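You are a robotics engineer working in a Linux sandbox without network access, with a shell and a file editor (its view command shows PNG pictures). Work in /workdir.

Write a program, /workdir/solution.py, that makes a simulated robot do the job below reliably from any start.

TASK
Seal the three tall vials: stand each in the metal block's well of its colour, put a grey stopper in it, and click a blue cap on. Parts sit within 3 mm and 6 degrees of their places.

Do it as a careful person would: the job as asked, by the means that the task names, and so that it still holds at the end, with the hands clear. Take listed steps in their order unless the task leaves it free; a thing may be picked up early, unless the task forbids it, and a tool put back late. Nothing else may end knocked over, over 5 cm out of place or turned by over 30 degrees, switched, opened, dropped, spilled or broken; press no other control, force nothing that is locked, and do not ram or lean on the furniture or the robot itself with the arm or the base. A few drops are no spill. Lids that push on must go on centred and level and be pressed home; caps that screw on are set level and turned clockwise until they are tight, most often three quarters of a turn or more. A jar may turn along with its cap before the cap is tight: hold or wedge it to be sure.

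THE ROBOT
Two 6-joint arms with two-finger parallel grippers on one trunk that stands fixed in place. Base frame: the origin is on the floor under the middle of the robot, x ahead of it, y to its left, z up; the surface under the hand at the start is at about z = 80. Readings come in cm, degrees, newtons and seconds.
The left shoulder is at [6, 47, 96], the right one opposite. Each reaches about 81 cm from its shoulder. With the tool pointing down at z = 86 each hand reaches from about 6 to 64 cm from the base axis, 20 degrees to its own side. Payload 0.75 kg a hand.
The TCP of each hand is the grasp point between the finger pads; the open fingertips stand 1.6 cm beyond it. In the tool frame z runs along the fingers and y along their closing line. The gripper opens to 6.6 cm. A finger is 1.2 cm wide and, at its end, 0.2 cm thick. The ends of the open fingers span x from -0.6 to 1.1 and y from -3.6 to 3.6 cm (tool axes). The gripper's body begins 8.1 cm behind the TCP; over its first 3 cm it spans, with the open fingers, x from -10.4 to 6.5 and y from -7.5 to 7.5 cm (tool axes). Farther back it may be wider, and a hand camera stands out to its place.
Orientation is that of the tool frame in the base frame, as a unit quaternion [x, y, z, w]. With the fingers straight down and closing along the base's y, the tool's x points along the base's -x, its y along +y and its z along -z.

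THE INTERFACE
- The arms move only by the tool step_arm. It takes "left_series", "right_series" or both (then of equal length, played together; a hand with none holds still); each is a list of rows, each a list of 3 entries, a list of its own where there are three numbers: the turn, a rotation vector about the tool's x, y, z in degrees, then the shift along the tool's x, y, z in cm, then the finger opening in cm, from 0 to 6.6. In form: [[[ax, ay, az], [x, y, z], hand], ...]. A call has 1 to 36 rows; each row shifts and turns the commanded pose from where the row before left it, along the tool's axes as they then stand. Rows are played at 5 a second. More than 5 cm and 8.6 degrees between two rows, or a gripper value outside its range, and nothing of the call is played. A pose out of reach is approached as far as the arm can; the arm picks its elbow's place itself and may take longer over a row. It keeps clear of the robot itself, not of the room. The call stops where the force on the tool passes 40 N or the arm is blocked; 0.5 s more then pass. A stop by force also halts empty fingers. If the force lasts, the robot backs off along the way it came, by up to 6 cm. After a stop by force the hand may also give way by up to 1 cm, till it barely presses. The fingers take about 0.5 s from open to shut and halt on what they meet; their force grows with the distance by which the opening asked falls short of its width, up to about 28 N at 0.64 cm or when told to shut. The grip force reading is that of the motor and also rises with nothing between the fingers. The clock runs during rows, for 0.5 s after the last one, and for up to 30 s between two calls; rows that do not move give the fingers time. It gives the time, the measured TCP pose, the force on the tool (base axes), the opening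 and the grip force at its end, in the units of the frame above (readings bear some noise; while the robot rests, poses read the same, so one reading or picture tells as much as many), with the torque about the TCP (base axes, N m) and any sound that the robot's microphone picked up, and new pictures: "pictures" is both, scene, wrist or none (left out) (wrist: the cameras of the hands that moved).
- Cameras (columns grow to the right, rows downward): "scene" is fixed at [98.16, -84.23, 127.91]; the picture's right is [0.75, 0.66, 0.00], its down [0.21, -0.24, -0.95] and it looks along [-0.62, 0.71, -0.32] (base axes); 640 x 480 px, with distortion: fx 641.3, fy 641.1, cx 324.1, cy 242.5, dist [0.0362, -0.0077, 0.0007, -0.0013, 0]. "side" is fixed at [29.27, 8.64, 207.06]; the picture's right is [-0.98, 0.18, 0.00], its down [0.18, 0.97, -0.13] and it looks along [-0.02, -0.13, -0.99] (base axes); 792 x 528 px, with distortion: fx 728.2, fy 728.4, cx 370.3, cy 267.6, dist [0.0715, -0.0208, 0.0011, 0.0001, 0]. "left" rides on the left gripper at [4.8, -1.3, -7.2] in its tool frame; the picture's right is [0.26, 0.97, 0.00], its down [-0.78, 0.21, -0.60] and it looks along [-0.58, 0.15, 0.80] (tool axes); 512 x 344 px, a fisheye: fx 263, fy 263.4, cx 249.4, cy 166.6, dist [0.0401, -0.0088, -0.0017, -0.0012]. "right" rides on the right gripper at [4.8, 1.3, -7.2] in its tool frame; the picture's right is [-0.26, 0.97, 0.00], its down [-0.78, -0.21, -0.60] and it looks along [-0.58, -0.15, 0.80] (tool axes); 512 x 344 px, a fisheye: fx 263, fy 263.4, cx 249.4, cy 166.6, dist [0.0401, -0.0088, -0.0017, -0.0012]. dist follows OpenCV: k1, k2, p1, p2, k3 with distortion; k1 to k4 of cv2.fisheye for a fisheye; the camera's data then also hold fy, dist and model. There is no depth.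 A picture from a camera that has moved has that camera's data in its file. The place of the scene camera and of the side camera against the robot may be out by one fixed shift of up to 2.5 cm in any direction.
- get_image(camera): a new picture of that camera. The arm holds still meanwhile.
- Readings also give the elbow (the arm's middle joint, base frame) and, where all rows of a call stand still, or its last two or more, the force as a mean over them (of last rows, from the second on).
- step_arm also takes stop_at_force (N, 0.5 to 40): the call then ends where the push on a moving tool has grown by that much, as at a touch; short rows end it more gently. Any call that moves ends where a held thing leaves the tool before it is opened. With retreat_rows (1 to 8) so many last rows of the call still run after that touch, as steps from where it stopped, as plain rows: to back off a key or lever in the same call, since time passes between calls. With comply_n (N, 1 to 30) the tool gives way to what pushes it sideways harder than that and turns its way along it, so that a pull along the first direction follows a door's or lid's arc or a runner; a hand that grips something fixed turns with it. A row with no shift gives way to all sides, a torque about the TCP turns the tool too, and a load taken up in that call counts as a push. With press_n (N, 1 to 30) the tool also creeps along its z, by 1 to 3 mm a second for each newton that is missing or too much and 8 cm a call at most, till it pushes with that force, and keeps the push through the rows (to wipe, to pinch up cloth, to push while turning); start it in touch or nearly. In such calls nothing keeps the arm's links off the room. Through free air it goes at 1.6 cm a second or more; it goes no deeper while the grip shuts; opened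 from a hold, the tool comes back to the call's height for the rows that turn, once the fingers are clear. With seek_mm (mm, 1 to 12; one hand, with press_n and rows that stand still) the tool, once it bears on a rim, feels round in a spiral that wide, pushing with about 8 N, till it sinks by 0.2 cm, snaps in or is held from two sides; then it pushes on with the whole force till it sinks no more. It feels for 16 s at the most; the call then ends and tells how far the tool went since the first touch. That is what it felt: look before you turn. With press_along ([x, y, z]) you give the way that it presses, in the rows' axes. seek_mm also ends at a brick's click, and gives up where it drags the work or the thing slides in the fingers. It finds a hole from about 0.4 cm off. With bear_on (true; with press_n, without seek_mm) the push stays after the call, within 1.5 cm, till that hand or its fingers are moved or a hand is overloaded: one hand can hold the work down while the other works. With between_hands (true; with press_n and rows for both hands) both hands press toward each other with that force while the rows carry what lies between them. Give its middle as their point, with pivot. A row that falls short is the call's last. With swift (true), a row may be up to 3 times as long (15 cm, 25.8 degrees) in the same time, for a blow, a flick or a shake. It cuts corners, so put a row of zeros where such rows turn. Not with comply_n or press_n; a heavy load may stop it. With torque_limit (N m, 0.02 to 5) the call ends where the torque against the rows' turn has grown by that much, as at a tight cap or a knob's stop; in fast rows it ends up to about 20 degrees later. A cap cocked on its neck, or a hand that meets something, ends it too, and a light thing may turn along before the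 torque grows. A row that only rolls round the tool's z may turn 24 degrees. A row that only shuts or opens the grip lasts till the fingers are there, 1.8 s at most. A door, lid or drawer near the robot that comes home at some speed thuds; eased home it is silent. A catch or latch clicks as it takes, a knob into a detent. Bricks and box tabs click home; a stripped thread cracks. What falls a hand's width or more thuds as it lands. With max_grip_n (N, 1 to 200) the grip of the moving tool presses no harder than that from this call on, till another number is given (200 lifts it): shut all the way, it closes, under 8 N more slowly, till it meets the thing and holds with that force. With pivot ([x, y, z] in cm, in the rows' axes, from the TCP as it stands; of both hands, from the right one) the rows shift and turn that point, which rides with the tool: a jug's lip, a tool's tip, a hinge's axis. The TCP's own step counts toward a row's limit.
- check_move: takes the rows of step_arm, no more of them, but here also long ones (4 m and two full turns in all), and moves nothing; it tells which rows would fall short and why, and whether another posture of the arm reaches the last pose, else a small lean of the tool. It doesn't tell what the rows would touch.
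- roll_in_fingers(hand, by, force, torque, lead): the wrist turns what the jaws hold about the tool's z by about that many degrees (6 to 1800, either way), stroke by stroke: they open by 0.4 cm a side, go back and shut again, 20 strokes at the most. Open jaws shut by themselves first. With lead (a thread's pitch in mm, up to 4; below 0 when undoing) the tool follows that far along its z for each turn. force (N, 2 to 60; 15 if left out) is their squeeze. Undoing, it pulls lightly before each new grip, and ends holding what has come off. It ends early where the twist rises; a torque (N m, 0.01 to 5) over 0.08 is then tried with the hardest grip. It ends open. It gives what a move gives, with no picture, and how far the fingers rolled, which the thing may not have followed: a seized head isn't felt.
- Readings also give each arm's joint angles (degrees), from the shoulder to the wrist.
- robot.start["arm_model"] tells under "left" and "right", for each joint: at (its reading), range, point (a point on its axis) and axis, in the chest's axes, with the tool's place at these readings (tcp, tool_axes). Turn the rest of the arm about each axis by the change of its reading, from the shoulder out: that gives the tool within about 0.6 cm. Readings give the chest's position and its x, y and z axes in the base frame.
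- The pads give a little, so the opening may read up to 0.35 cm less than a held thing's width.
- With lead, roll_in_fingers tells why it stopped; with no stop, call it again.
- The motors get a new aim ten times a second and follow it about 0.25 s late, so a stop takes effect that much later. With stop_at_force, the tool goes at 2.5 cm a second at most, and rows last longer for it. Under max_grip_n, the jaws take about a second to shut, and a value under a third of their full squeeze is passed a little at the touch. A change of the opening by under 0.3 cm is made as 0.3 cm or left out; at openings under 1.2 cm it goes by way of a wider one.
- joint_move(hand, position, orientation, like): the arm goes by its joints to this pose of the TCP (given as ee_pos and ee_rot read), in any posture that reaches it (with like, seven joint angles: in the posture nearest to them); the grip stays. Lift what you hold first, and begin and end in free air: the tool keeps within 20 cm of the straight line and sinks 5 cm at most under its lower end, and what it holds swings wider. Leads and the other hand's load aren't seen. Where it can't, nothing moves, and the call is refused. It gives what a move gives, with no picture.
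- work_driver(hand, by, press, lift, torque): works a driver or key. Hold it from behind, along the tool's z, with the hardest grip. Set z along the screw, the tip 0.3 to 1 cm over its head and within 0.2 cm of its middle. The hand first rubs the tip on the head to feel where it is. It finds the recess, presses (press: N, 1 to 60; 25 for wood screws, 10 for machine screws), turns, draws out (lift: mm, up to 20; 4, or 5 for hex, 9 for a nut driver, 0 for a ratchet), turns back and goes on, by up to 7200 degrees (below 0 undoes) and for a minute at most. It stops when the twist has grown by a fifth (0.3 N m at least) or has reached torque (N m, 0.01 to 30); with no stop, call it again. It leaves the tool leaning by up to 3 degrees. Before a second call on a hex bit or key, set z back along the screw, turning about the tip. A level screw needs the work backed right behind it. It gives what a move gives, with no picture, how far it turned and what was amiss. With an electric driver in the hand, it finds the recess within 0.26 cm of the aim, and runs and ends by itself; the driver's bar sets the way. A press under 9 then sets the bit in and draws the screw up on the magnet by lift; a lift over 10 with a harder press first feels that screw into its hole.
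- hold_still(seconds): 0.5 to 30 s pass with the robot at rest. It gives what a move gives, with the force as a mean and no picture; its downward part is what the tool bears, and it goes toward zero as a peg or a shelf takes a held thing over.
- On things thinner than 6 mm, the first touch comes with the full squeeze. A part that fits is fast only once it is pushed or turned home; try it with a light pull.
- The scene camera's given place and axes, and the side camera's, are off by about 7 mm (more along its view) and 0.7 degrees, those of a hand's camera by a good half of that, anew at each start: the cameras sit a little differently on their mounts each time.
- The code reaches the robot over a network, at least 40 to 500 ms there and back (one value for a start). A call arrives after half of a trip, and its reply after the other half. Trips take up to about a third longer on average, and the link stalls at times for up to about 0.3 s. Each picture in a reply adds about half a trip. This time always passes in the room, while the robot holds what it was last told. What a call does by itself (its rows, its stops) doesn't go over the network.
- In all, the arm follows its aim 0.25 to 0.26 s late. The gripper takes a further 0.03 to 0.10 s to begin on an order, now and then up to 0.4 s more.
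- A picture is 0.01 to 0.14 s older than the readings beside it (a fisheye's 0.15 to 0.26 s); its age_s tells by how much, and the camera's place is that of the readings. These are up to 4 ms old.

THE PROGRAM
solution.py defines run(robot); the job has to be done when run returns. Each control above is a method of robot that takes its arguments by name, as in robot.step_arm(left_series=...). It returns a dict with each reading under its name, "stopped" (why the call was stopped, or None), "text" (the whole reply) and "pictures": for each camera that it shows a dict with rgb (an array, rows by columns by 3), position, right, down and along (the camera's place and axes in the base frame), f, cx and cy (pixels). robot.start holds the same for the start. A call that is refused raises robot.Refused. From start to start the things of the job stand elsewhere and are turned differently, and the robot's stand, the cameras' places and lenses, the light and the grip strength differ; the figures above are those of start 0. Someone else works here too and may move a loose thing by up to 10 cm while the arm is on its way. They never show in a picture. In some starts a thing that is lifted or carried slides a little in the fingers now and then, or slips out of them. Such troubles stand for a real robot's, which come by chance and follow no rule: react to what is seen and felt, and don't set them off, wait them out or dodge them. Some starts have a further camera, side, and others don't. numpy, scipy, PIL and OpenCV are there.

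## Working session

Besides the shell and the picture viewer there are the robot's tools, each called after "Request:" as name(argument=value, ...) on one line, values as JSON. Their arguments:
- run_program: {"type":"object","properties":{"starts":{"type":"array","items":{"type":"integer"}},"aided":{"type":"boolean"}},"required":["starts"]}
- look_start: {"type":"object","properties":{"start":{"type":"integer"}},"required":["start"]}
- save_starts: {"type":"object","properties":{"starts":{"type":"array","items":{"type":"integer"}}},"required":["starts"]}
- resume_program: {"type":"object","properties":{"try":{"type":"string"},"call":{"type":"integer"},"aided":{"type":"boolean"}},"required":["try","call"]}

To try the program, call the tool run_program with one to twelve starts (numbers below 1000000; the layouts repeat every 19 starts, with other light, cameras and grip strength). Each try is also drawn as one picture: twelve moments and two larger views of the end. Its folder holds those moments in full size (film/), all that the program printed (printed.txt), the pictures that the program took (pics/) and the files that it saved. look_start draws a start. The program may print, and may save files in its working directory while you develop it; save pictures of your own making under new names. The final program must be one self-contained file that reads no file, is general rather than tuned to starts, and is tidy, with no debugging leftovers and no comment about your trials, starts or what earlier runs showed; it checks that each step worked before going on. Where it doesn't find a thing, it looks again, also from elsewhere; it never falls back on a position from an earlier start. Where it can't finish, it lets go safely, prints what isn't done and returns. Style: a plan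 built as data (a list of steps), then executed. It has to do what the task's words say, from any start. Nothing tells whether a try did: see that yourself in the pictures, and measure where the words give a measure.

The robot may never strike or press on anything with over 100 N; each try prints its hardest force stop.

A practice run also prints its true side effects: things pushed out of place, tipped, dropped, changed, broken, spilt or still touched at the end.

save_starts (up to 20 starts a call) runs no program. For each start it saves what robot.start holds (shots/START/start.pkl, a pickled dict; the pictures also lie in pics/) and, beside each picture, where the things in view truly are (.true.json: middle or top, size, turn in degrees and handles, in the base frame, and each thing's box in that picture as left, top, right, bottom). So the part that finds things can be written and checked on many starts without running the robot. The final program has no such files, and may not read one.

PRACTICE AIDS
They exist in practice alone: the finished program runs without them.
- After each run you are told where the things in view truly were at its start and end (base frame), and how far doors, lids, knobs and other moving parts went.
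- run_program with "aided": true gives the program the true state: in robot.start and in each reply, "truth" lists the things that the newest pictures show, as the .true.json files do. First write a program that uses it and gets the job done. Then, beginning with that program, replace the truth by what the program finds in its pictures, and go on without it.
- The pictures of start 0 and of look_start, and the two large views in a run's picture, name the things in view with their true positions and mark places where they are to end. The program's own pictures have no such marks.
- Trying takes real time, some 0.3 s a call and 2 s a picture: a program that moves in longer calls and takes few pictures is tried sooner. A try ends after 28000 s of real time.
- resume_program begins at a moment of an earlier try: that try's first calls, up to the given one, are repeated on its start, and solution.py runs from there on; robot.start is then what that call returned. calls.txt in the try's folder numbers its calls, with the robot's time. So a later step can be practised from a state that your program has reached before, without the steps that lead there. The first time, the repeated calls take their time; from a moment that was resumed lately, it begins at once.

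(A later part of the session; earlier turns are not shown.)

View /workdir/tmp/a.png

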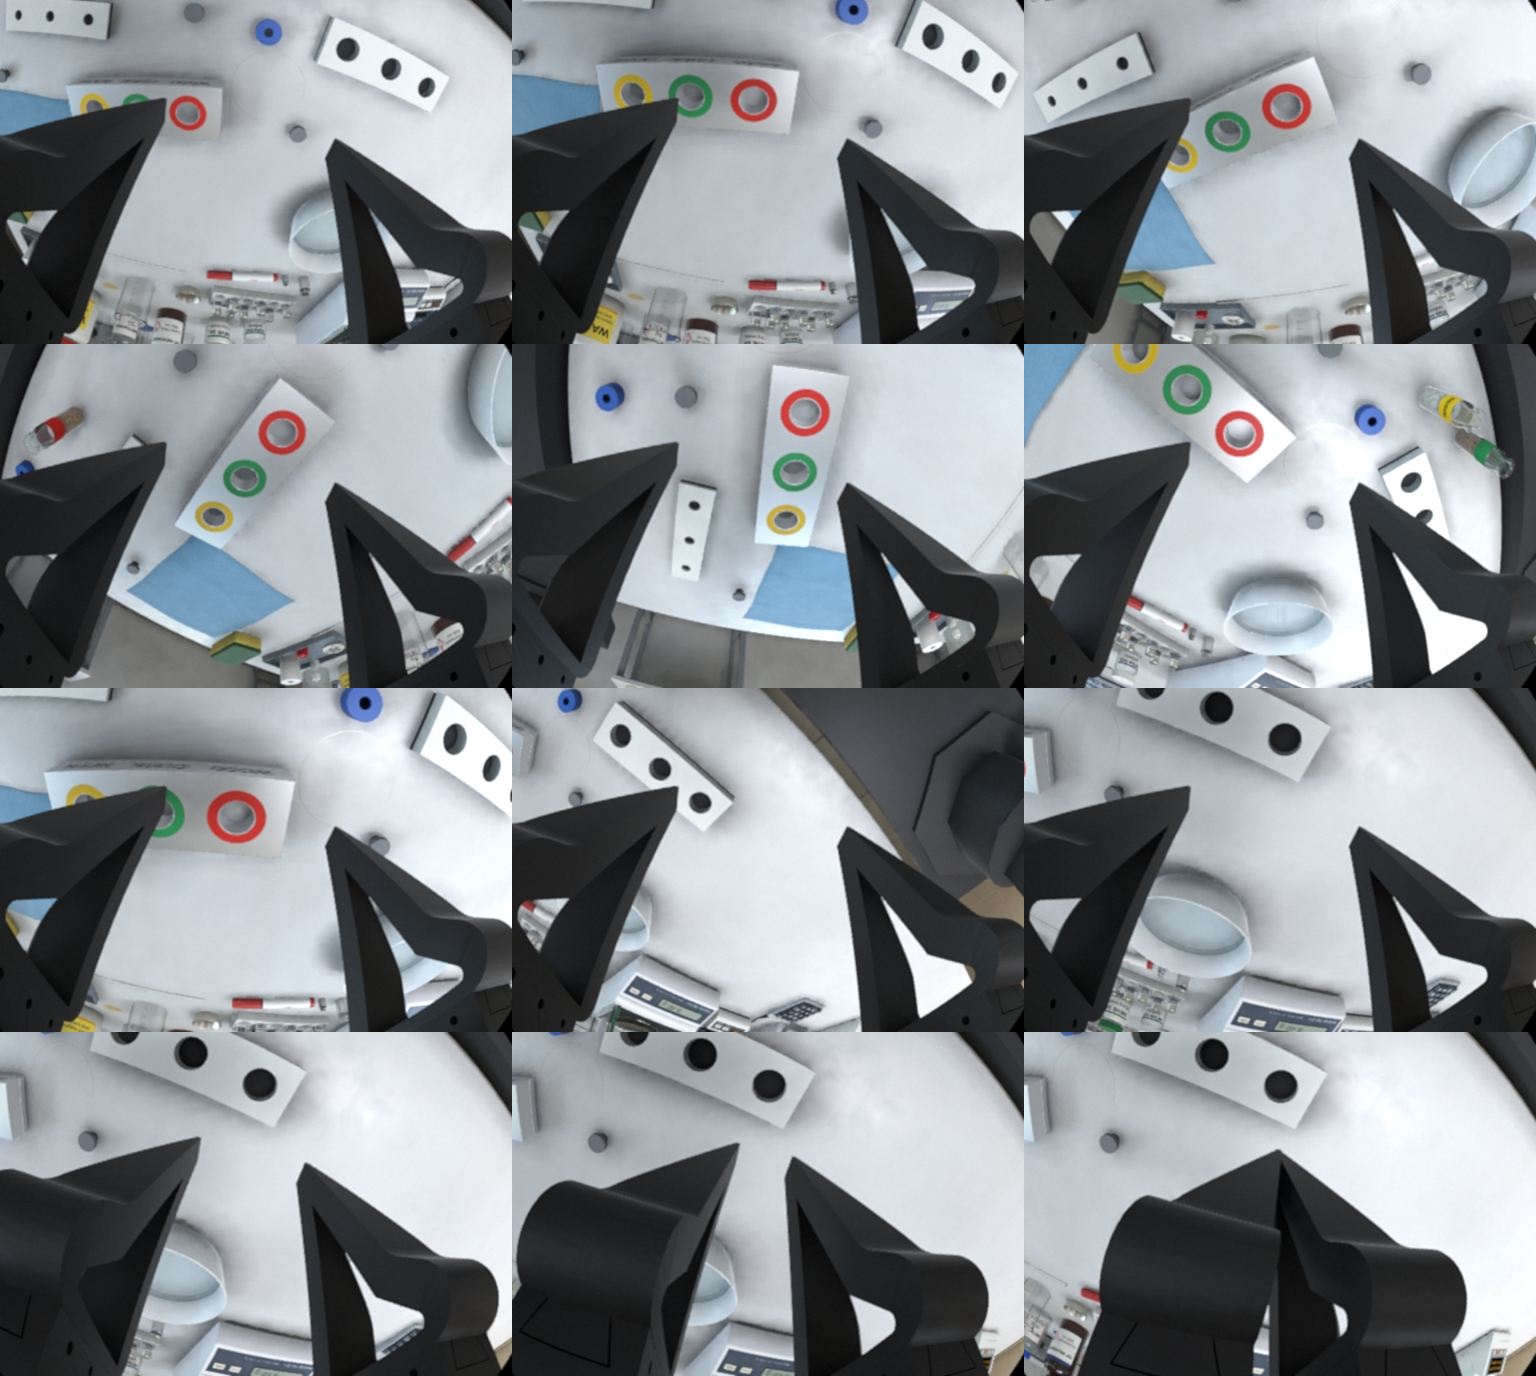

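```bash
mkdir -p /workdir/dev; cd /workdir
cat > dev/lib.py <<'EOF'
import numpy as np, pickle, time
from scipy.spatial.transform import Rotation as Rot
np.set_printoptions(suppress=True,precision=2,linewidth=200)
SH={'left':np.array([6,47,96.]),'right':np.array([6,-47,96.])}
def pose(r,h):
    return np.array(r[h+'_ee_pos']), Rot.from_quat(r[h+'_ee_rot'])
def ori(az,tilt):
    return Rot.from_euler('z',az,degrees=True)*Rot.from_euler('y',-tilt,degrees=True)*Rot.from_quat([0,1,0,0])
def radial(h,p):
    d=np.array(p)-SH[h]; return np.degrees(np.arctan2(d[1],d[0]))
def reach(h,p,R):
    return np.linalg.norm(np.array(p)-20*R.apply([0,0,1])-SH[h])
class Bot:
    def __init__(s,robot):
        s.robot=robot; s.r=robot.start; s.LOG=[dict(h=None,r=robot.start,tag='start')]
        s.cmd={h:pose(s.r,h) for h in SH}; s.w={h:s.r[h+'_width'] for h in SH}
    def note(s,h,r,tag):
        s.r=r; p,R=s.cmd[h]; pm,Rm=pose(r,h)
        lines=[l for l in r['text'].split('\n') if not l.split(':')[0] in r]
        print(len(s.LOG),tag,h[0],'cmd',p,'err',pm-p,(Rm*R.inv()).as_rotvec(degrees=True),'F',r[h+'_contact_force'],'w',r[h+'_width'],r[h+'_grip_force'],'t',r['clock'],r['stopped'] or '',lines or '')
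        s.LOG.append(dict(h=h,cmd=(p,R.as_quat()),r=r,tag=tag)); return r
    def go(s,h,p=None,R=None,w=None,pic='none',still=0,tag='',step=2.5,**kw):
        p0,R0=s.cmd[h]; p=p0 if p is None else np.array(p,float); R=R0 if R is None else R
        if w is not None: s.w[h]=w
        w=s.w[h]
        rv=(R0.inv()*R).as_rotvec(degrees=True)
        n=int(min(36-still,max(1,np.ceil(np.linalg.norm(p-p0)/step),np.ceil(np.linalg.norm(rv)/6))))
        rows=[]; Rk=R0
        for k in range(n):
            rows.append([(rv/n).tolist(),Rk.inv().apply((p-p0)/n).tolist(),w])
            Rk=Rk*Rot.from_rotvec(rv/n,degrees=True)
        rows+=[[[0,0,0],[0,0,0],w]]*still
        r=s.robot.step_arm(**{h+'_series':rows},pictures=pic,**kw)
        s.cmd[h]=(p,R)
        s.note(h,r,tag)
        if r['stopped'] or 'out of reach' in r['text'] or 'press_n' in kw: s.cmd[h]=pose(r,h)
        return r
    def rel(s,h,d,**kw):
        return s.go(h,s.cmd[h][0]+d,**kw)
    def hold(s,h,t):
        return s.note(h,s.robot.hold_still(seconds=t),'hold')
    def save(s):
        pickle.dump(s.LOG,open('log.pkl','wb'))
EOF
cat > solution.py <<'EOF'
import sys; sys.path.insert(0,'/workdir/dev')
from lib import *
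def run(robot):
    b=Bot(robot); rng=np.random.default_rng(1)
    blk=np.array([t for t in robot.start['truth'] if t['name']=='sealing block'][0]['centre'])
    park={'left':[18,50,104],'right':[18,-50,104]}
    for h in SH: b.go(h,park[h],ori(radial(h,park[h]),0))
    for h in SH:
        k=0
        while k<26:
            tilt=rng.choice([0,15,30,40]); z=rng.uniform(93,104)
            p=np.array([rng.uniform(20,50),blk[1]+rng.uniform(-25,25),z])
            az=radial(h,p)+rng.uniform(-40,40); R=ori(az,tilt)
            if reach(h,p,R)>59: continue
            look=R.apply([-.45,0,.89]); q=p+look*(81-z)/look[2]
            if np.linalg.norm(q[:2]-blk[:2]+[4,0])>14: continue
            b.go(h,p,R,pic='wrist',still=2,tag='view'); k+=1
            if k in (3,10):
                for i in range(4): b.hold(h,.5)
                b.hold(h,5)
                for i in range(4): b.go(h,pic='wrist' if i==3 else 'none',tag='zero')
        b.go(h,park[h],ori(radial(h,park[h]),0),pic='both')
    b.save()
EOF
```

```text
(no output)
```

Request:
run_program(starts=[0,6,14], aided=true)

```text
start 0: the program ran to its end; ended at 194 s after 92 calls; force stops 0; side effects: none; picture: runs/003_start0/film.png
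truly, at the start (base frame, cm): sealing block middle [43.5, -4.6, 81.4], turned -79.0 degrees; wood headspace vial middle [26.7, -12.8, 83.7], turned 30.0 degrees; rubber stopper middle [43.3, -27.0, 80.7], turned 95.0 degrees; cork headspace vial middle [23.8, 13.7, 83.7], turned 160.0 degrees; rubber stopper middle [32.6, -0.9, 80.7], turned 77.0 degrees; resin headspace vial middle [26.2, 7.8, 83.7], turned 40.0 degrees; rubber stopper middle [42.4, 13.3, 80.7], turned 31.0 degrees; snap cap middle [32.6, 6.5, 80.7], turned 54.0 degrees; snap cap middle [23.3, -24.5, 80.7], turned -64.0 degrees; snap cap middle [24.9, -2.3, 80.7], turned 113.0 degrees; vial holder middle [31.5, 20.0, 80.8], turned -90.0 degrees; stopper holder middle [35.0, -18.0, 80.4], turned -90.0 degrees; bowl of water middle [55.0, 25.0, 82.5], turned -90.0 degrees; top drawer middle [49.8, -3.0, 64.1], slid to 0.0 (shut 0.0, open 44.5); bench cloth middle [55.8, -25.2, 80.1], its own corners [[45.5, -15.2, 80.1], [45.6, -34.9, 80.1], [65.4, -34.9, 80.1], [65.3, -15.1, 80.1]], 100% lying open
truly, at the end (base frame, cm): sealing block middle [43.5, -4.6, 81.4], turned -79.0 degrees; wood headspace vial middle [26.7, -12.8, 83.7], turned 30.0 degrees; rubber stopper middle [43.3, -27.0, 80.7], turned 95.0 degrees; cork headspace vial middle [23.8, 13.7, 83.7], turned 160.0 degrees; rubber stopper middle [32.6, -0.9, 80.7], turned 77.0 degrees; resin headspace vial middle [26.2, 7.8, 83.7], turned 40.0 degrees; rubber stopper middle [42.4, 13.3, 80.7], turned 31.0 degrees; snap cap middle [32.6, 6.5, 80.7], turned 54.0 degrees; snap cap middle [23.3, -24.5, 80.7], turned -64.0 degrees; snap cap middle [24.9, -2.3, 80.7], turned 113.0 degrees; vial holder middle [31.5, 20.0, 80.8], turned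 -90.0 degrees; stopper holder middle [35.0, -18.0, 80.4], turned -90.0 degrees
truly, parts that move: top drawer slides from 0 (shut) to 445 (open) mm: 0 at the start, 0 to 0 on the way, 0 at the end; second drawer slides from 0 (shut) to 445 (open) mm: 0 at the start, 0 to 0 on the way, 0 at the end; balance power key slides from 0 (shut) to 2 (open) mm: -0 at the start, -0 to -0 on the way, -0 at the end
.6 0.0 t 147.9  
72 zero r cmd [ 26.44 -26.17  96.93] err [-0.08 -0.   -0.01] [0.35 0.26 0.09] F [2.0, 4.0, 1.2] w 6.6 0.0 t 148.7  
73 zero r cmd [ 26.44 -26.17  96.93] err [-0.08 -0.01 -0.01] [0.35 0.26 0.09] F [2.5, 3.1, 0.1] w 6.6 0.0 t 149.4  
74 zero r cmd [ 26.44 -26.17  96.93] err [-0.08 -0.03 -0.01] [0.35 0.26 0.09] F [2.8, 3.8, -0.1] w 6.6 0.1 t 150.2  
75 zero r cmd [ 26.44 -26.17  96.93] err [-0.08 -0.03 -0.01] [0.35 0.26 0.09] F [3.2, 2.9, 0.4] w 6.6 0.0 t 151.0  
76 view r cmd [ 39.73 -18.4   97.28] err [-0.01 -0.3  -0.17] [0.11 0.4  0.08] F [-6.3, -7.5, -1.9] w 6.6 0.1 t 153.6  
77 view r cmd [ 35.58 -21.46 100.24] err [ 0.19  0.19 -0.25] [-0.18  0.67 -0.05] F [6.3, 5.2, 1.2] w 6.6 0.1 t 156.0  
78 view r cmd [ 41.61 -18.17 103.2 ] err [ 0.07 -0.36 -0.14] [-0.03  0.47  0.18] F [-9.1, -7.6, -4.5] w 6.6 0.1 t 158.4  
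79 view r cmd [ 31.61 -17.27  95.6 ] err [ 0.31 -0.   -0.28] [-0.33  0.56 -0.63] F [7.0, 5.9, -0.1] w 6.6 0.1 t 160.7  
80 view r cmd [ 27.53 -16.49 101.4 ] err [ 0.02 -0.31 -0.13] [-0.36  0.07 -0.13] F [-4.5, -6.7, -3.2] w 6.6 0.0 t 163.3  
81 view r cmd [ 27.66 -27.18  94.18] err [0.12 0.19 0.  ] [0.03 0.16 0.24] F [3.9, 5.0, 1.7] w 6.6 0.0 t 165.9  
82 view r cmd [20.27 -3.64 98.01] err [ 0.28 -0.51 -0.05] [-0.66 -0.38 -0.15] F [-1.2, -8.3, -1.8] w 6.6 0.1 t 168.9  
83 view r cmd [ 31.25 -15.89  93.05] err [ 0.11  0.11 -0.28] [-0.47  0.25 -0.41] F [5.2, 6.6, -0.7] w 6.6 0.0 t 171.3  
84 view r cmd [ 24.54 -27.2  102.38] err [ 0.11  0.1  -0.  ] [ 0.23 -0.17  0.1 ] F [2.9, 4.7, 2.6] w 6.6 0.0 t 173.7  
85 view r cmd [ 29.15 -20.88  95.83] err [-0.09 -0.24 -0.07] [-0.11 -0.04 -0.53] F [-5.2, -6.1, -1.1] w 6.6 0.0 t 175.8  
86 view r cmd [ 46.61 -13.81  94.68] err [-0.04 -0.09  0.02] [-0.01  0.26 -0.36] F [-11.6, -9.0, -2.7] w 6.6 0.0 t 178.4  
87 view r cmd [24.82 -9.64 98.04] err [ 0.3   0.06 -0.45] [-0.74  0.15  0.2 ] F [4.6, 8.9, 0.4] w 6.6 0.0 t 181.2  
88 view r cmd [ 31.34 -15.8   98.38] err [-0.02  0.19 -0.27] [-0.46  0.23  0.51] F [4.3, 6.4, 0.1] w 6.6 0.1 t 183.2  
89 view r cmd [ 24.89 -22.75  99.5 ] err [0.37 0.21 0.06] [ 0.22  0.09 -0.17] F [5.4, 5.1, 1.8] w 6.6 0.1 t 185.0  
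90 view r cmd [32.79 -9.82 95.12] err [-0.04 -0.17  0.15] [-0.41  0.03 -0.42] F [-7.5, -7.4, -1.0] w 6.6 0.1 t 187.4  
91 view r cmd [ 35.06 -21.29  95.31] err [ 0.05  0.21 -0.19] [-0.14  0.73 -0.03] F [8.0, 5.3, -0.1] w 6.6 0.1 t 189.6  
92  r cmd [ 18. -50. 104.] err [-0.38  0.4  -0.5 ] [ 1.21  0.43 -0.33] F [0.6, 1.6, -4.7] w 6.6 0.0 t 193.4

start 6: the program ran to its end; ended at 191 s after 92 calls; force stops 0; side effects: none; picture: runs/003_start6/film.png
truly, at the start (base frame, cm): sealing block middle [40.5, 18.3, 81.4], turned -84.0 degrees; wood headspace vial middle [22.4, 27.7, 83.7], turned -64.0 degrees; rubber stopper middle [28.2, 21.2, 80.7], turned -170.0 degrees; cork headspace vial middle [38.6, 39.3, 83.7], turned 7.0 degrees; rubber stopper middle [28.6, -5.0, 80.7], turned 132.0 degrees; resin headspace vial middle [38.3, 31.5, 83.7], turned -31.0 degrees; rubber stopper middle [28.5, 4.1, 80.7], turned 105.0 degrees; snap cap middle [41.5, 5.6, 80.7], turned -40.0 degrees; snap cap middle [42.5, -6.5, 80.7], turned 5.0 degrees; snap cap middle [25.0, 8.8, 80.7], turned 70.0 degrees; stopper holder middle [35.0, -3.0, 80.4], turned -90.0 degrees; bench cloth middle [55.8, -10.2, 80.1], its own corners [[45.5, -0.2, 80.1], [45.6, -19.9, 80.1], [65.4, -19.9, 80.1], [65.3, -0.1, 80.1]], 100% lying open; vial holder middle [31.5, 35.0, 80.8], turned -90.0 degrees; bowl of water middle [55.0, 40.0, 82.5], turned -90.0 degrees; sponge middle [69.8, -18.3, 81.6]
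truly, at the end (base frame, cm): sealing block middle [40.5, 18.3, 81.4], turned -84.0 degrees; wood headspace vial middle [22.4, 27.7, 83.7], turned -64.0 degrees; rubber stopper middle [28.2, 21.2, 80.7], turned -170.0 degrees; cork headspace vial middle [38.6, 39.3, 83.7], turned 7.0 degrees; rubber stopper middle [28.6, -5.0, 80.7], turned 132.0 degrees; resin headspace vial middle [38.3, 31.5, 83.7], turned -31.0 degrees; rubber stopper middle [28.5, 4.1, 80.7], turned 105.0 degrees; snap cap middle [41.5, 5.6, 80.7], turned -40.0 degrees; snap cap middle [42.5, -6.5, 80.7], turned 5.0 degrees; snap cap middle [25.0, 8.8, 80.7], turned 70.0 degrees; vial holder middle [31.5, 35.0, 80.8], turned -90.0 degrees; bowl of water middle [55.0, 40.0, 82.5], turned -90.0 degrees
.6 0.0 t 147.7  
72 zero r cmd [29.15  2.02 95.83] err [-0.06  0.03  0.17] [ 0.28 -0.24 -0.08] F [-3.7, -8.4, -1.6] w 6.6 0.0 t 148.5  
73 zero r cmd [29.15  2.02 95.83] err [-0.05  0.04  0.17] [ 0.28 -0.24 -0.08] F [-3.0, -8.6, -2.2] w 6.6 0.0 t 149.3  
74 zero r cmd [29.15  2.02 95.83] err [-0.05  0.04  0.17] [ 0.28 -0.24 -0.08] F [-3.9, -7.8, -1.6] w 6.6 0.1 t 150.1  
75 zero r cmd [29.15  2.02 95.83] err [-0.06  0.01  0.17] [ 0.12 -0.2  -0.08] F [-5.6, -11.4, -3.4] w 6.6 0.0 t 150.9  
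76 view r cmd [24.89  0.15 99.5 ] err [ 0.16 -0.04 -0.61] [-0.59  0.06 -0.02] F [4.5, 12.5, 0.9] w 6.6 0.2 t 152.7  
77 view r cmd [35.06  1.61 95.31] err [-0.33 -0.17  0.08] [-0.08  0.07  0.08] F [-6.2, -7.0, 0.1] w 6.6 0.0 t 155.6  
78 view r cmd [37.71 -6.47 94.9 ] err [-0.09  0.13 -0.53] [-0.29  0.41  0.55] F [7.8, 8.4, -1.1] w 6.6 0.1 t 157.4  
79 view r cmd [36.7   3.92 95.16] err [ 0.21 -0.21  0.27] [-0.    0.11  0.09] F [-8.5, -14.1, -3.1] w 6.6 0.0 t 159.5  
80 view r cmd [25.16  8.94 93.73] err [-0.17 -0.21 -0.58] [-1.1   0.29 -0.38] F [-1.8, -5.7, -3.7] w 6.6 0.0 t 161.8  
81 view r cmd [23.39  6.42 93.78] err [ 0.2  -0.02 -0.73] [-0.85  0.29 -0.12] F [4.7, 13.9, -0.9] w 6.6 0.2 t 163.4  
82 view r cmd [30.89  2.35 94.17] err [-0.39 -0.11 -0.41] [-0.88  0.17  0.4 ] F [-2.0, -3.5, -1.8] w 6.6 0.1 t 166.1  
83 view r cmd [39.46  6.55 93.14] err [-0.45  0.    0.07] [-0.12  0.12 -0.04] F [-6.3, -7.6, 0.3] w 6.6 0.0 t 168.7  
84 view r cmd [26.24  2.44 93.51] err [ 0.1   0.04 -0.46] [-0.36  0.11 -0.16] F [5.3, 11.6, -0.2] w 6.6 0.0 t 171.0  
85 view r cmd [22.73  4.93 97.36] err [ 0.08 -0.08  0.23] [-0.06 -0.32  0.18] F [-5.1, -15.9, -3.7] w 6.6 0.1 t 173.2  
86 view r cmd [26.45  6.36 98.22] err [-0.22  0.16 -0.68] [-0.86  0.25  0.48] F [3.5, 12.7, 1.6] w 6.6 0.0 t 175.5  
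87 view r cmd [ 23.92  -2.98 102.68] err [-0.34 -0.19 -0.69] [-1.04  0.2   0.11] F [-1.8, -1.5, -4.1] w 6.6 0.0 t 177.7  
88 view r cmd [21.57 -3.32 99.84] err [ 0.12  0.05 -0.36] [-0.46  0.14  0.16] F [4.7, 10.9, 1.3] w 6.6 0.0 t 179.4  
89 view r cmd [25.29 -3.32 96.87] err [-0.27  0.23 -0.25] [-0.47  0.11 -0.09] F [2.2, 9.1, 0.3] w 6.6 0.1 t 181.7  
90 view r cmd [ 31.47  -4.46 103.84] err [-0.46 -0.28  0.19] [ 0.09 -0.08  0.25] F [-6.1, -7.6, -3.4] w 6.6 0.0 t 183.5  
91 view r cmd [20.34  5.01 94.92] err [ 0.16 -0.17  0.44] [-0.23 -0.34  0.17] F [-3.2, -14.6, -3.2] w 6.6 0.0 t 186.0  
92  r cmd [ 18. -50. 104.] err [-0.19  0.21 -0.62] [1.28 0.07 0.14] F [-2.3, 0.9, -4.4] w 6.6 0.2 t 191.2

start 14: the program ran to its end; ended at 201 s after 92 calls; force stops 0; side effects: none; picture: runs/003_start14/film.png
truly, at the start (base frame, cm): sealing block middle [48.9, -0.9, 81.4], turned -102.0 degrees; wood headspace vial middle [48.1, 19.1, 83.7], turned -32.0 degrees; rubber stopper middle [29.5, 1.9, 80.7], turned -127.0 degrees; cork headspace vial middle [34.1, 4.3, 83.7], turned 124.0 degrees; rubber stopper middle [25.6, -16.4, 80.7], turned -50.0 degrees; resin headspace vial middle [47.6, 29.8, 83.7], turned -133.0 degrees; rubber stopper middle [30.8, -11.0, 80.7], turned 43.0 degrees; snap cap middle [26.8, 8.0, 80.7], turned -102.0 degrees; snap cap middle [36.3, -5.4, 80.7], turned 175.0 degrees; snap cap middle [47.5, -23.9, 80.7], turned -15.0 degrees; stopper holder middle [40.0, -18.0, 80.4], turned -90.0 degrees; vial holder middle [36.5, 20.0, 80.8], turned -90.0 degrees; bench cloth middle [60.8, -25.2, 80.1], its own corners [[50.5, -15.2, 80.1], [50.6, -34.9, 80.1], [70.4, -34.9, 80.1], [70.3, -15.2, 80.1]], 100% lying open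; bowl of water middle [60.0, 25.0, 82.5], turned -90.0 degrees; sponge middle [74.7, -33.3, 81.6]
truly, at the end (base frame, cm): sealing block middle [48.9, -0.9, 81.4], turned -102.0 degrees; wood headspace vial middle [48.1, 19.1, 83.7], turned -32.0 degrees; rubber stopper middle [29.5, 1.9, 80.7], turned -127.0 degrees; cork headspace vial middle [34.1, 4.3, 83.7], turned 124.0 degrees; rubber stopper middle [25.6, -16.4, 80.7], turned -50.0 degrees; resin headspace vial middle [47.6, 29.8, 83.7], turned -133.0 degrees; rubber stopper middle [30.8, -11.0, 80.7], turned 43.0 degrees; snap cap middle [26.8, 8.0, 80.7], turned -102.0 degrees; snap cap middle [36.3, -5.4, 80.7], turned 175.0 degrees; snap cap middle [47.5, -23.9, 80.7], turned -15.0 degrees; vial holder middle [36.5, 20.0, 80.8], turned -90.0 degrees
truly, parts that move: balance power key slides from 0 (shut) to 2 (open) mm: -0 at the start, -0 to -0 on the way, -0 at the end; tare key slides from 0 (shut) to 2 (open) mm: -0 at the start, -0 to -0 on the way, -0 at the end
cmd [30.13 -4.02 96.26] err [ 0.37 -0.14  0.08] [-0.4  -0.54 -0.09] F [0.1, -1.9, 0.5] w 6.6 0.0 t 156.5  
73 zero r cmd [30.13 -4.02 96.26] err [ 0.36 -0.13  0.08] [-0.4  -0.54 -0.09] F [-0.2, -2.0, 0.4] w 6.6 0.0 t 157.3  
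74 zero r cmd [30.13 -4.02 96.26] err [ 0.36 -0.13  0.07] [-0.4  -0.54 -0.09] F [-0.3, -1.6, -0.6] w 6.6 0.0 t 158.1  
75 zero r cmd [30.13 -4.02 96.26] err [ 0.36 -0.13  0.07] [-0.4  -0.54 -0.09] F [0.1, -1.1, 0.9] w 6.6 0.1 t 158.9  
76 view r cmd [ 32.81 -18.32  97.91] err [-0.2   0.3  -0.09] [-0.41 -0.02  0.36] F [4.6, 7.3, 1.9] w 6.6 0.0 t 161.2  
77 view r cmd [ 39.73 -14.7   97.28] err [-0.3   0.04  0.1 ] [-0.13 -0.3  -0.09] F [-8.7, -6.9, -2.5] w 6.6 0.1 t 163.4  
78 view r cmd [ 35.58 -17.76 100.24] err [-0.03  0.33 -0.3 ] [-0.24  0.24  0.3 ] F [6.3, 7.5, 1.4] w 6.6 0.1 t 165.9  
79 view r cmd [ 41.61 -14.47 103.2 ] err [ 0.16 -0.32  0.07] [-0.15  0.07 -0.09] F [-9.6, -9.3, -5.1] w 6.6 0.1 t 168.4  
80 view r cmd [ 23.53 -14.06  96.81] err [ 0.47 -0.02 -0.2 ] [-0.53 -0.5  -0.52] F [4.7, 7.8, -0.1] w 6.6 0.0 t 171.0  
81 view r cmd [ 31.61 -13.57  95.6 ] err [-0.3  -0.13 -0.11] [ 0.03 -0.21 -0.04] F [-6.2, -6.2, -2.8] w 6.6 0.0 t 173.7  
82 view r cmd [ 29.4  -21.43  93.67] err [ 0.36 -0.19  0.09] [-0.41 -0.39 -0.6 ] F [5.7, 4.7, 0.2] w 6.6 0.0 t 176.0  
83 view r cmd [ 41.6  -22.54 100.12] err [-0.26 -0.12 -0.18] [-0.13  0.29 -0.1 ] F [-8.3, -3.5, -2.2] w 6.6 0.1 t 178.2  
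84 view r cmd [ 27.53 -12.79 101.4 ] err [-0.15 -0.49 -0.17] [-0.26 -0.51 -0.03] F [-4.4, -7.4, -4.1] w 6.6 0.2 t 180.7  
85 view r cmd [ 27.66 -23.48  94.18] err [0.05 0.18 0.11] [-0.32 -0.12  0.11] F [3.4, 6.5, 0.4] w 6.6 0.2 t 183.3  
86 view r cmd [ 40.16 -15.45  96.8 ] err [-0.48 -0.15 -0.04] [ 0.05 -0.12  0.52] F [-6.1, -5.4, -1.9] w 6.6 0.1 t 185.8  
87 view r cmd [ 31.25 -12.19  93.05] err [ 0.06 -0.35  0.04] [-0.32 -0.23 -0.23] F [-4.4, -5.9, -1.0] w 6.6 0.1 t 187.9  
88 view r cmd [ 24.54 -23.5  102.38] err [ 0.18 -0.06  0.07] [-0.23 -0.25  0.07] F [5.2, 3.0, 2.4] w 6.6 0.2 t 190.3  
89 view r cmd [ 46.61 -10.11  94.68] err [-0.25  0.27  0.13] [-0.12  0.2  -0.01] F [-14.0, -10.7, -3.2] w 6.6 0.0 t 193.6  
90 view r cmd [ 31.34 -12.1   98.38] err [ 0.11  0.08 -0.44] [-0.55  0.22 -0.08] F [6.7, 7.8, 0.6] w 6.6 0.0 t 196.1  
91 view r cmd [ 24.89 -19.05  99.5 ] err [ 0.38 -0.16 -0.2 ] [-0.41 -0.35 -0.07] F [5.8, 6.4, 1.2] w 6.6 0.1 t 197.9  
92  r cmd [ 18. -50. 104.] err [-0.16  0.19 -0.26] [ 0.77 -0.33 -0.1 ] F [-2.0, 0.9, -5.1] w 6.6 0.2 t 201.2
```

```bash
cd /workdir; sed -i 's/^        print(len(s.LOG)/        print(file=open("log.txt","a"),*(len(s.LOG)/; s/lines or '"''"')$/lines or '"''"'))/' dev/lib.py; grep -n "log.txt" dev/lib.py; sed -n 5,14p runs/003_start0/printed.txt | cut -c1-150; python3 -c "
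import pickle,cv2,numpy as np
L=pickle.load(open('runs/003_start6/log.pkl','rb'))
V=[l for l in L if l['tag']=='view']
ims=[V[i]['r']['pictures'][V[i]['h']]['rgb'][:,:,::-1] for i in (1,3,4,5,6,8,29,32,34)]
cv2.imwrite('tmp/a.png',np.vstack([np.hstack(ims[i:i+3]) for i in (0,3,6)]))
"
```

```text
20:        print(file=open("log.txt","a"),*(len(s.LOG),tag,h[0],'cmd',p,'err',pm-p,(Rm*R.inv()).as_rotvec(degrees=True),'F',r[h+'_contact_force'],'w',r[h+'_width'],r[h+'_grip_force'],'t',r['clock'],r['stopped'] or '',lines or ''))
5 view l cmd [22.76  1.99 98.13] err [-0.03  0.07  0.1 ] [-0.27 -0.24  0.42] F [-4.8, 11.8, -3.0] w 6.6 0.1 t 16.3  
6 hold l cmd [22.76  1.99 98.13] err [-0.03  0.05  0.11] [-0.37 -0.18  0.42] F [-4.4, 11.1, -2.9] w 6.6 0.1 t 17.4  
7 hold l cmd [22.76  1.99 98.13] err [-0.03  0.04  0.12] [-0.37 -0.18  0.42] F [-3.8, 10.5, -2.3] w 6.6 0.0 t 18.4  
8 hold l cmd [22.76  1.99 98.13] err [-0.02  0.02  0.13] [-0.37 -0.18  0.42] F [-2.8, 9.8, -2.8] w 6.6 0.0 t 19.5  
9 hold l cmd [22.76  1.99 98.13] err [-0.02  0.01  0.15] [-0.43 -0.28  0.42] F [-3.7, 9.4, -2.9] w 6.6 0.1 t 20.5  
10 hold l cmd [22.76  1.99 98.13] err [-0.01 -0.04  0.17] [-0.43 -0.28  0.36] F [-2.4, 6.7, -1.7] w 6.6 0.0 t 26.1  
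11 zero l cmd [22.76  1.99 98.13] err [-0.01 -0.04  0.17] [-0.43 -0.28  0.36] F [-2.6, 6.9, -1.2] w 6.6 0.1 t 26.9  
12 zero l cmd [22.76  1.99 98.13] err [-0.01 -0.06  0.16] [-0.43 -0.28  0.36] F [-2.7, 6.5, -1.8] w 6.6 0.1 t 27.6  
13 zero l cmd [22.76  1.99 98.13] err [-0.01 -0.06  0.16] [-0.43 -0.28  0.36] F [-2.3, 6.7, -2.0] w 6.6 0.0 t 28.4  
14 zero l cmd [22.76  1.99 98.13] err [-0.01 -0.07  0.16] [-0.43 -0.28  0.36] F [-3.2, 4.9, -1.9] w 6.6 0.0 t 29.2  
```

View /workdir/tmp/a.png

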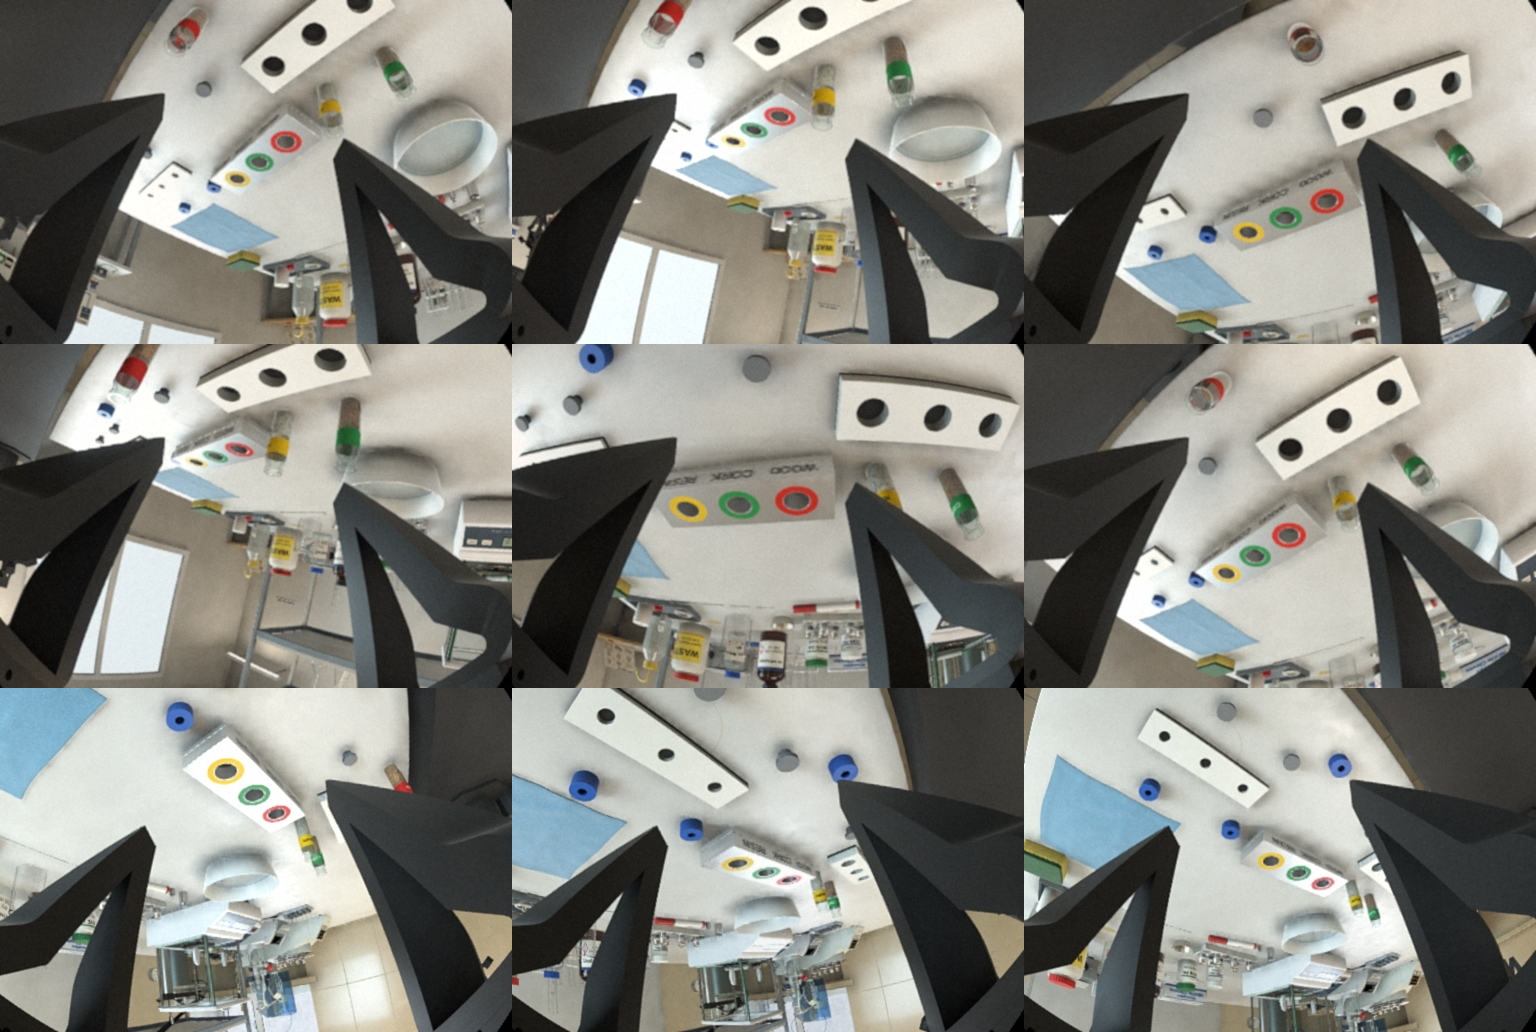

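```bash
cd /workdir; cat > dev/vis.py <<'EOF'
import numpy as np, cv2, pickle
from scipy.spatial.transform import Rotation as Rot
from scipy.optimize import least_squares
np.set_printoptions(suppress=True,precision=2,linewidth=200)
def camR(p):
    return Rot.from_matrix(np.array([p['right'],p['down'],p['along']]).T).as_matrix()
def proj(p,X):
    X=np.asarray(X,float); k=p['dist']
    if p['model']=='fisheye':
        r=np.hypot(X[...,0],X[...,1])+1e-12; t=np.arctan2(r,X[...,2]); t2=t*t
        d=t*(1+t2*(k[0]+t2*(k[1]+t2*(k[2]+t2*k[3]))))/r
        return np.stack([p['cx']+p['f']*X[...,0]*d,p['cy']+p['fy']*X[...,1]*d],-1)
    x=X[...,0]/X[...,2];y=X[...,1]/X[...,2];r2=x*x+y*y;g=1+r2*(k[0]+r2*(k[1]+r2*k[4]))
    return np.stack([p['cx']+p['f']*(x*g+2*k[2]*x*y+k[3]*(r2+2*x*x)),p['cy']+p['fy']*(y*g+k[2]*(r2+2*y*y)+2*k[3]*x*y)],-1)
def rays(p,uv):
    uv=np.asarray(uv,float); k=p['dist']
    x=(uv[...,0]-p['cx'])/p['f'];y=(uv[...,1]-p['cy'])/p['fy']
    d=np.hypot(x,y)+1e-12;t=d.copy()
    for i in range(8):
        t2=t*t;t=d/(1+t2*(k[0]+t2*(k[1]+t2*(k[2]+t2*k[3]))))
    return np.stack([x/d*np.sin(t),y/d*np.sin(t),np.cos(t)],-1)
def blobs(p):
    rgb=cv2.GaussianBlur(p['rgb'],(0,0),.7); hsv=cv2.cvtColor(rgb,cv2.COLOR_RGB2HSV).astype(int)
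    H,S,V=hsv[...,0]*2,hsv[...,1],hsv[...,2]
    bg=cv2.morphologyEx(V.astype(np.uint8),cv2.MORPH_CLOSE,cv2.getStructuringElement(2,(41,41))).astype(int)
    M={'red':((H<12)|(H>340))&(S>100)&(V>60),'yellow':(H>38)&(H<62)&(S>110)&(V>80),'green':(H>110)&(H<170)&(S>80)&(V>50),'blue':(H>212)&(H<245)&(S>120)&(V>50),'dark':(V<.45*bg)&(bg>110)}
    out=[]
    for c,m in M.items():
        cs,_=cv2.findContours(m.astype(np.uint8),cv2.RETR_EXTERNAL,cv2.CHAIN_APPROX_NONE)
        for k in cs:
            a=cv2.contourArea(k)
            if a<15 or a>6000: continue
            x,y,w,h=cv2.boundingRect(k)
            if x<1 or y<1 or x+w>=m.shape[1] or y+h>=m.shape[0]: continue
            if a<.88*cv2.contourArea(cv2.convexHull(k)): continue
            f=np.zeros(m.shape,np.uint8); cv2.drawContours(f,[k],0,1,-1); ys,xs=np.nonzero(f)
            out.append(dict(c=c,uv=np.array([xs.mean(),ys.mean()]),a=a,fill=m[ys,xs].mean(),rays=rays(p,np.c_[xs,ys])))
    return out
def marks(truth):
    L=[]
    for t in truth:
        if 'yaw' not in t: continue
        c=np.array(t['centre']);u=np.array([np.cos(np.radians(t['yaw'])),np.sin(np.radians(t['yaw'])),0])
        if t['name']=='sealing block':
            for s,k in zip((-5,0,5),('red','green','yellow')): L.append((k,c+u*s+[0,0,1.4],'ring'))
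        if t['name']=='snap cap': L.append(('blue',c,'cap'))
        if 'holder' in t['name']:
            for s in(-5,0,5): L.append(('dark',c+u*s+[0,0,t['size'][2]/2],t['name'][:4]))
    return L
def pnp(p,L):
    B=blobs(p); R0=camR(p); c0=np.array(p['position'])
    X=np.array([l[1] for l in L]); D=X-c0; D/=np.linalg.norm(D,axis=1)[:,None]
    Br=np.array([R0@rays(p,b['uv']) for b in B])
    cand=[(i,j) for i,l in enumerate(L) for j,b in enumerate(B) if b['c']==l[0] and D[i]@Br[j]>np.cos(.2)]
    if len(cand)<4: return None
    I,J=np.array(cand).T; best=(0,None)
    for a in range(len(I)):
        for b in range(a):
            if I[a]==I[b] or J[a]==J[b]: continue
            if abs(np.arccos(D[I[a]]@D[I[b]])-np.arccos(Br[J[a]]@Br[J[b]]))>.06: continue
            Q=Rot.align_vectors(D[I[[a,b]]],Br[J[[a,b]]])[0]
            if Q.magnitude()>.2: continue
            e=np.linalg.norm(D[I]-Q.apply(Br[J]),axis=1); s=np.clip(1-(e/.04)**2,0,1).sum()
            if s>best[0]: best=(s,e<.04,Q)
    if best[1] is None or best[1].sum()<5: return None
    I,J=I[best[1]],J[best[1]]
    uv=np.array([B[j]['uv'] for j in J]); x=np.r_[best[2].as_rotvec(),0,0,0]
    for it in range(3):
        f=lambda x:(proj(p,(X[I]-c0-x[3:])@(Rot.from_rotvec(x[:3]).as_matrix()@R0))-uv).ravel()
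        s=least_squares(f,x,loss='cauchy',f_scale=1.);x=s.x
        R=Rot.from_rotvec(x[:3]).as_matrix()@R0;c=c0+x[3:]
        for n,(i,j) in enumerate(zip(I,J)):
            if L[i][2]=='cap': continue
            r=B[j]['rays']@R.T;t=(X[i][2]-c[2])/r[:,2];P=c+r*t[:,None];w=np.abs(t**2/r[:,2])
            uv[n]=proj(p,((P*w[:,None]).sum(0)/w.sum()-c)@R)
    e=np.linalg.norm(f(x).reshape(-1,2),axis=1)
    cov=np.linalg.inv(s.jac.T@s.jac)*.6**2
    return dict(R=R,c=c,e=e,x=x,sd=np.sqrt(np.diag(cov)),I=I,uv=uv,X=X[I])
EOF
cat > dev/t1.py <<'EOF'
import sys; from vis import *
for run in sys.argv[1:]:
    Lg=pickle.load(open(f'/workdir/runs/{run}/log.pkl','rb')); L=marks(Lg[0]['r']['truth']); out=[]
    for n,l in enumerate(Lg):
        if l['tag']!='view': continue
        h=l['h'];r=l['r'];p=r['pictures'][h]; s=pnp(p,L)
        if s is None: continue
        tcp=np.array(r[h+'_ee_pos']); Q=Rot.from_rotvec(s['x'][:3]); Rt=Rot.from_quat(r[h+'_ee_rot'])
        dt=s['c']+Q.apply(tcp-p['position'])-tcp
        out.append((n,s))
        if s['sd'][3:].max()<.2 and run==sys.argv[1]: print(n,h[0],np.array(r[h+'_joint angles']).round().astype(int),'rot(tool)',Rt.inv().apply(np.degrees(s['x'][:3])).round(1),'dtcp',dt.round(1),'n',len(s['e']),'med',np.median(s['e']).round(1))
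    pickle.dump(out,open(f'/workdir/runs/{run}/pnp.pkl','wb'))
EOF
cd dev; python3 t1.py 003_start6 003_start0 003_start14
```

```text
(no output)
```

```bash
cd /workdir/dev; cat > t2.py <<'EOF'
from vis import *
Lg=pickle.load(open(f'/workdir/runs/003_start6/log.pkl','rb')); L=marks(Lg[0]['r']['truth'])
V=[l for l in Lg if l['tag']=='view']; ims=[]
for i in (1,4,6,29,34,40):
    p=V[i]['r']['pictures'][V[i]['h']]; im=p['rgb'][:,:,::-1].copy()
    for b in blobs(p): cv2.circle(im,tuple(b['uv'].round().astype(int).tolist()),3,(255,0,255),-1)
    for l in L:
        uv=proj(p,(l[1]-p['position'])@camR(p)); cv2.putText(im,l[0][0],tuple(uv.round().astype(int).tolist()),0,.5,(0,100,255),2)
    ims.append(im); s=pnp(p,L); print(s and (s['e'],s['sd']))
cv2.imwrite('../tmp/a.png',np.vstack([np.hstack(ims[i:i+3]) for i in (0,3)]))
EOF
python3 t2.py
```

```text
None
(array([7.97, 3.62, 0.83, 1.55, 0.72, 0.45, 0.14, 1.35]), array([0.01, 0.05, 0.01, 0.93, 0.34, 0.78]))
(array([ 3.6 ,  0.11,  0.29,  9.84,  0.36, 11.98]), array([0.02, 0.03, 0.01, 0.61, 0.56, 0.47]))
None
(array([2.83, 0.59, 0.27, 0.11, 3.66, 0.19, 4.37]), array([0.01, 0.01, 0.01, 0.46, 0.48, 0.28]))
None
```

View /workdir/tmp/a.png

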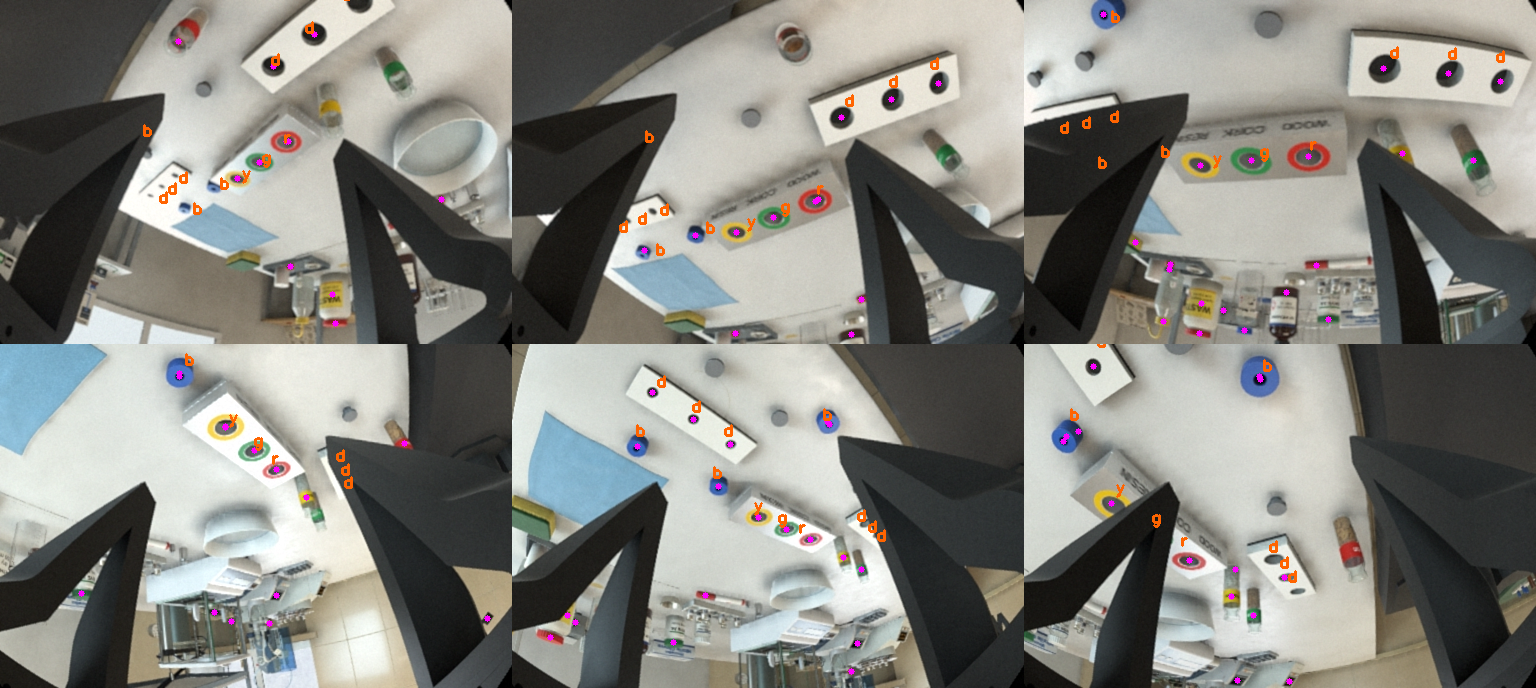

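```bash
cd /workdir/dev; python3 - <<'EOF'
import re
s=open('vis.py').read()
s=s.replace("""    d=np.hypot(x,y)+1e-12;t=d.copy()
""","""    if p['model']!='fisheye':
        a,b=x.copy(),y.copy()
        for i in range(8):
            r2=a*a+b*b;g=1+r2*(k[0]+r2*(k[1]+r2*k[4]))
            a,b=(x-2*k[2]*a*b-k[3]*(r2+2*a*a))/g,(y-k[2]*(r2+2*b*b)-2*k[3]*a*b)/g
        v=np.stack([a,b,np.ones_like(a)],-1); return v/np.linalg.norm(v,axis=-1,keepdims=True)
    d=np.hypot(x,y)+1e-12;t=d.copy()
""")
open('vis.py','w').write(s)
EOF
cat > t3.py <<'EOF'
from vis import *; import json
for i in range(0,19):
    p=pickle.load(open(f'../shots/{i}/start.pkl','rb'))['pictures']['side']; T=json.load(open(f'../shots/{i}/pics/000_side.true.json'))['things']
    B=blobs(p); o=[]
    for t in T:
        if t['name'] not in('sealing block','vial holder','stopper holder'): continue
        z=t['foot_top_z'][1]; u=np.array([np.cos(np.radians(t['yaw'])),np.sin(np.radians(t['yaw']))]); P=[]
        for b in B:
            if (b['c']=='dark')==(t['name']=='sealing block'): continue
            r=b['rays']@camR(p).T; q=(p['position']+r*((z-p['position'][2])/r[:,2])[:,None])[:,:2]
            d=q.mean(0)-t['centre'][:2]
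            if abs(d@u)<8 and abs(d[0]*u[1]-d[1]*u[0])<2.5: P.append((d@u,np.sqrt(2*np.trace(np.cov(q.T))),b['c'][0]))
        P.sort()
        if len(P)==3: o.append(f"{t['name'][:4]} {(P[2][0]-P[0][0])/2:.2f} r={np.mean([a[1] for a in P]):.2f} {''.join(a[2] for a in P)}")
    print(i,o)
EOF
python3 t3.py
```

```text
0 ['seal 5.59 r=1.97 rgy', 'stop 5.57 r=0.59 ddd']
1 ['seal 5.63 r=1.98 rgy', 'stop 5.64 r=0.59 ddd', 'vial 5.65 r=1.15 ddd']
2 ['seal 5.61 r=1.92 rgy', 'stop 5.58 r=0.54 ddd', 'vial 5.59 r=1.13 ddd']
3 ['seal 5.58 r=1.94 rgy', 'vial 5.54 r=1.11 ddd', 'stop 5.56 r=0.56 ddd']
4 ['seal 5.59 r=1.99 rgy', 'stop 5.57 r=0.60 ddd']
5 ['seal 5.58 r=1.97 rgy', 'vial 5.59 r=1.17 ddd', 'stop 5.56 r=0.61 ddd']
6 ['stop 5.63 r=0.61 ddd', 'vial 5.62 r=1.20 ddd']
7 ['seal 5.59 r=1.92 rgy']
8 ['seal 5.57 r=2.00 rgy', 'vial 5.56 r=1.20 ddd']
9 ['seal 5.65 r=1.98 rgy', 'stop 5.61 r=0.59 ddd', 'vial 5.64 r=1.19 ddd']
10 ['seal 5.58 r=2.01 rgy', 'stop 5.60 r=0.58 ddd']
11 []
12 ['seal 5.60 r=1.93 rgy', 'stop 5.57 r=0.57 ddd']
13 ['vial 5.58 r=1.12 ddd', 'stop 5.60 r=0.59 ddd']
14 ['stop 5.57 r=0.58 ddd']
15 ['seal 5.53 r=1.93 rgy', 'vial 5.51 r=1.13 ddd', 'stop 5.52 r=0.59 ddd']
16 ['seal 5.61 r=1.98 rgy', 'vial 5.61 r=1.20 ddd', 'stop 5.61 r=0.57 ddd']
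17 ['seal 5.62 r=1.96 rgy', 'stop 5.60 r=0.59 ddd']
18 ['seal 5.56 r=2.01 rgy', 'vial 5.58 r=1.18 ddd', 'stop 5.56 r=0.59 ddd']
```

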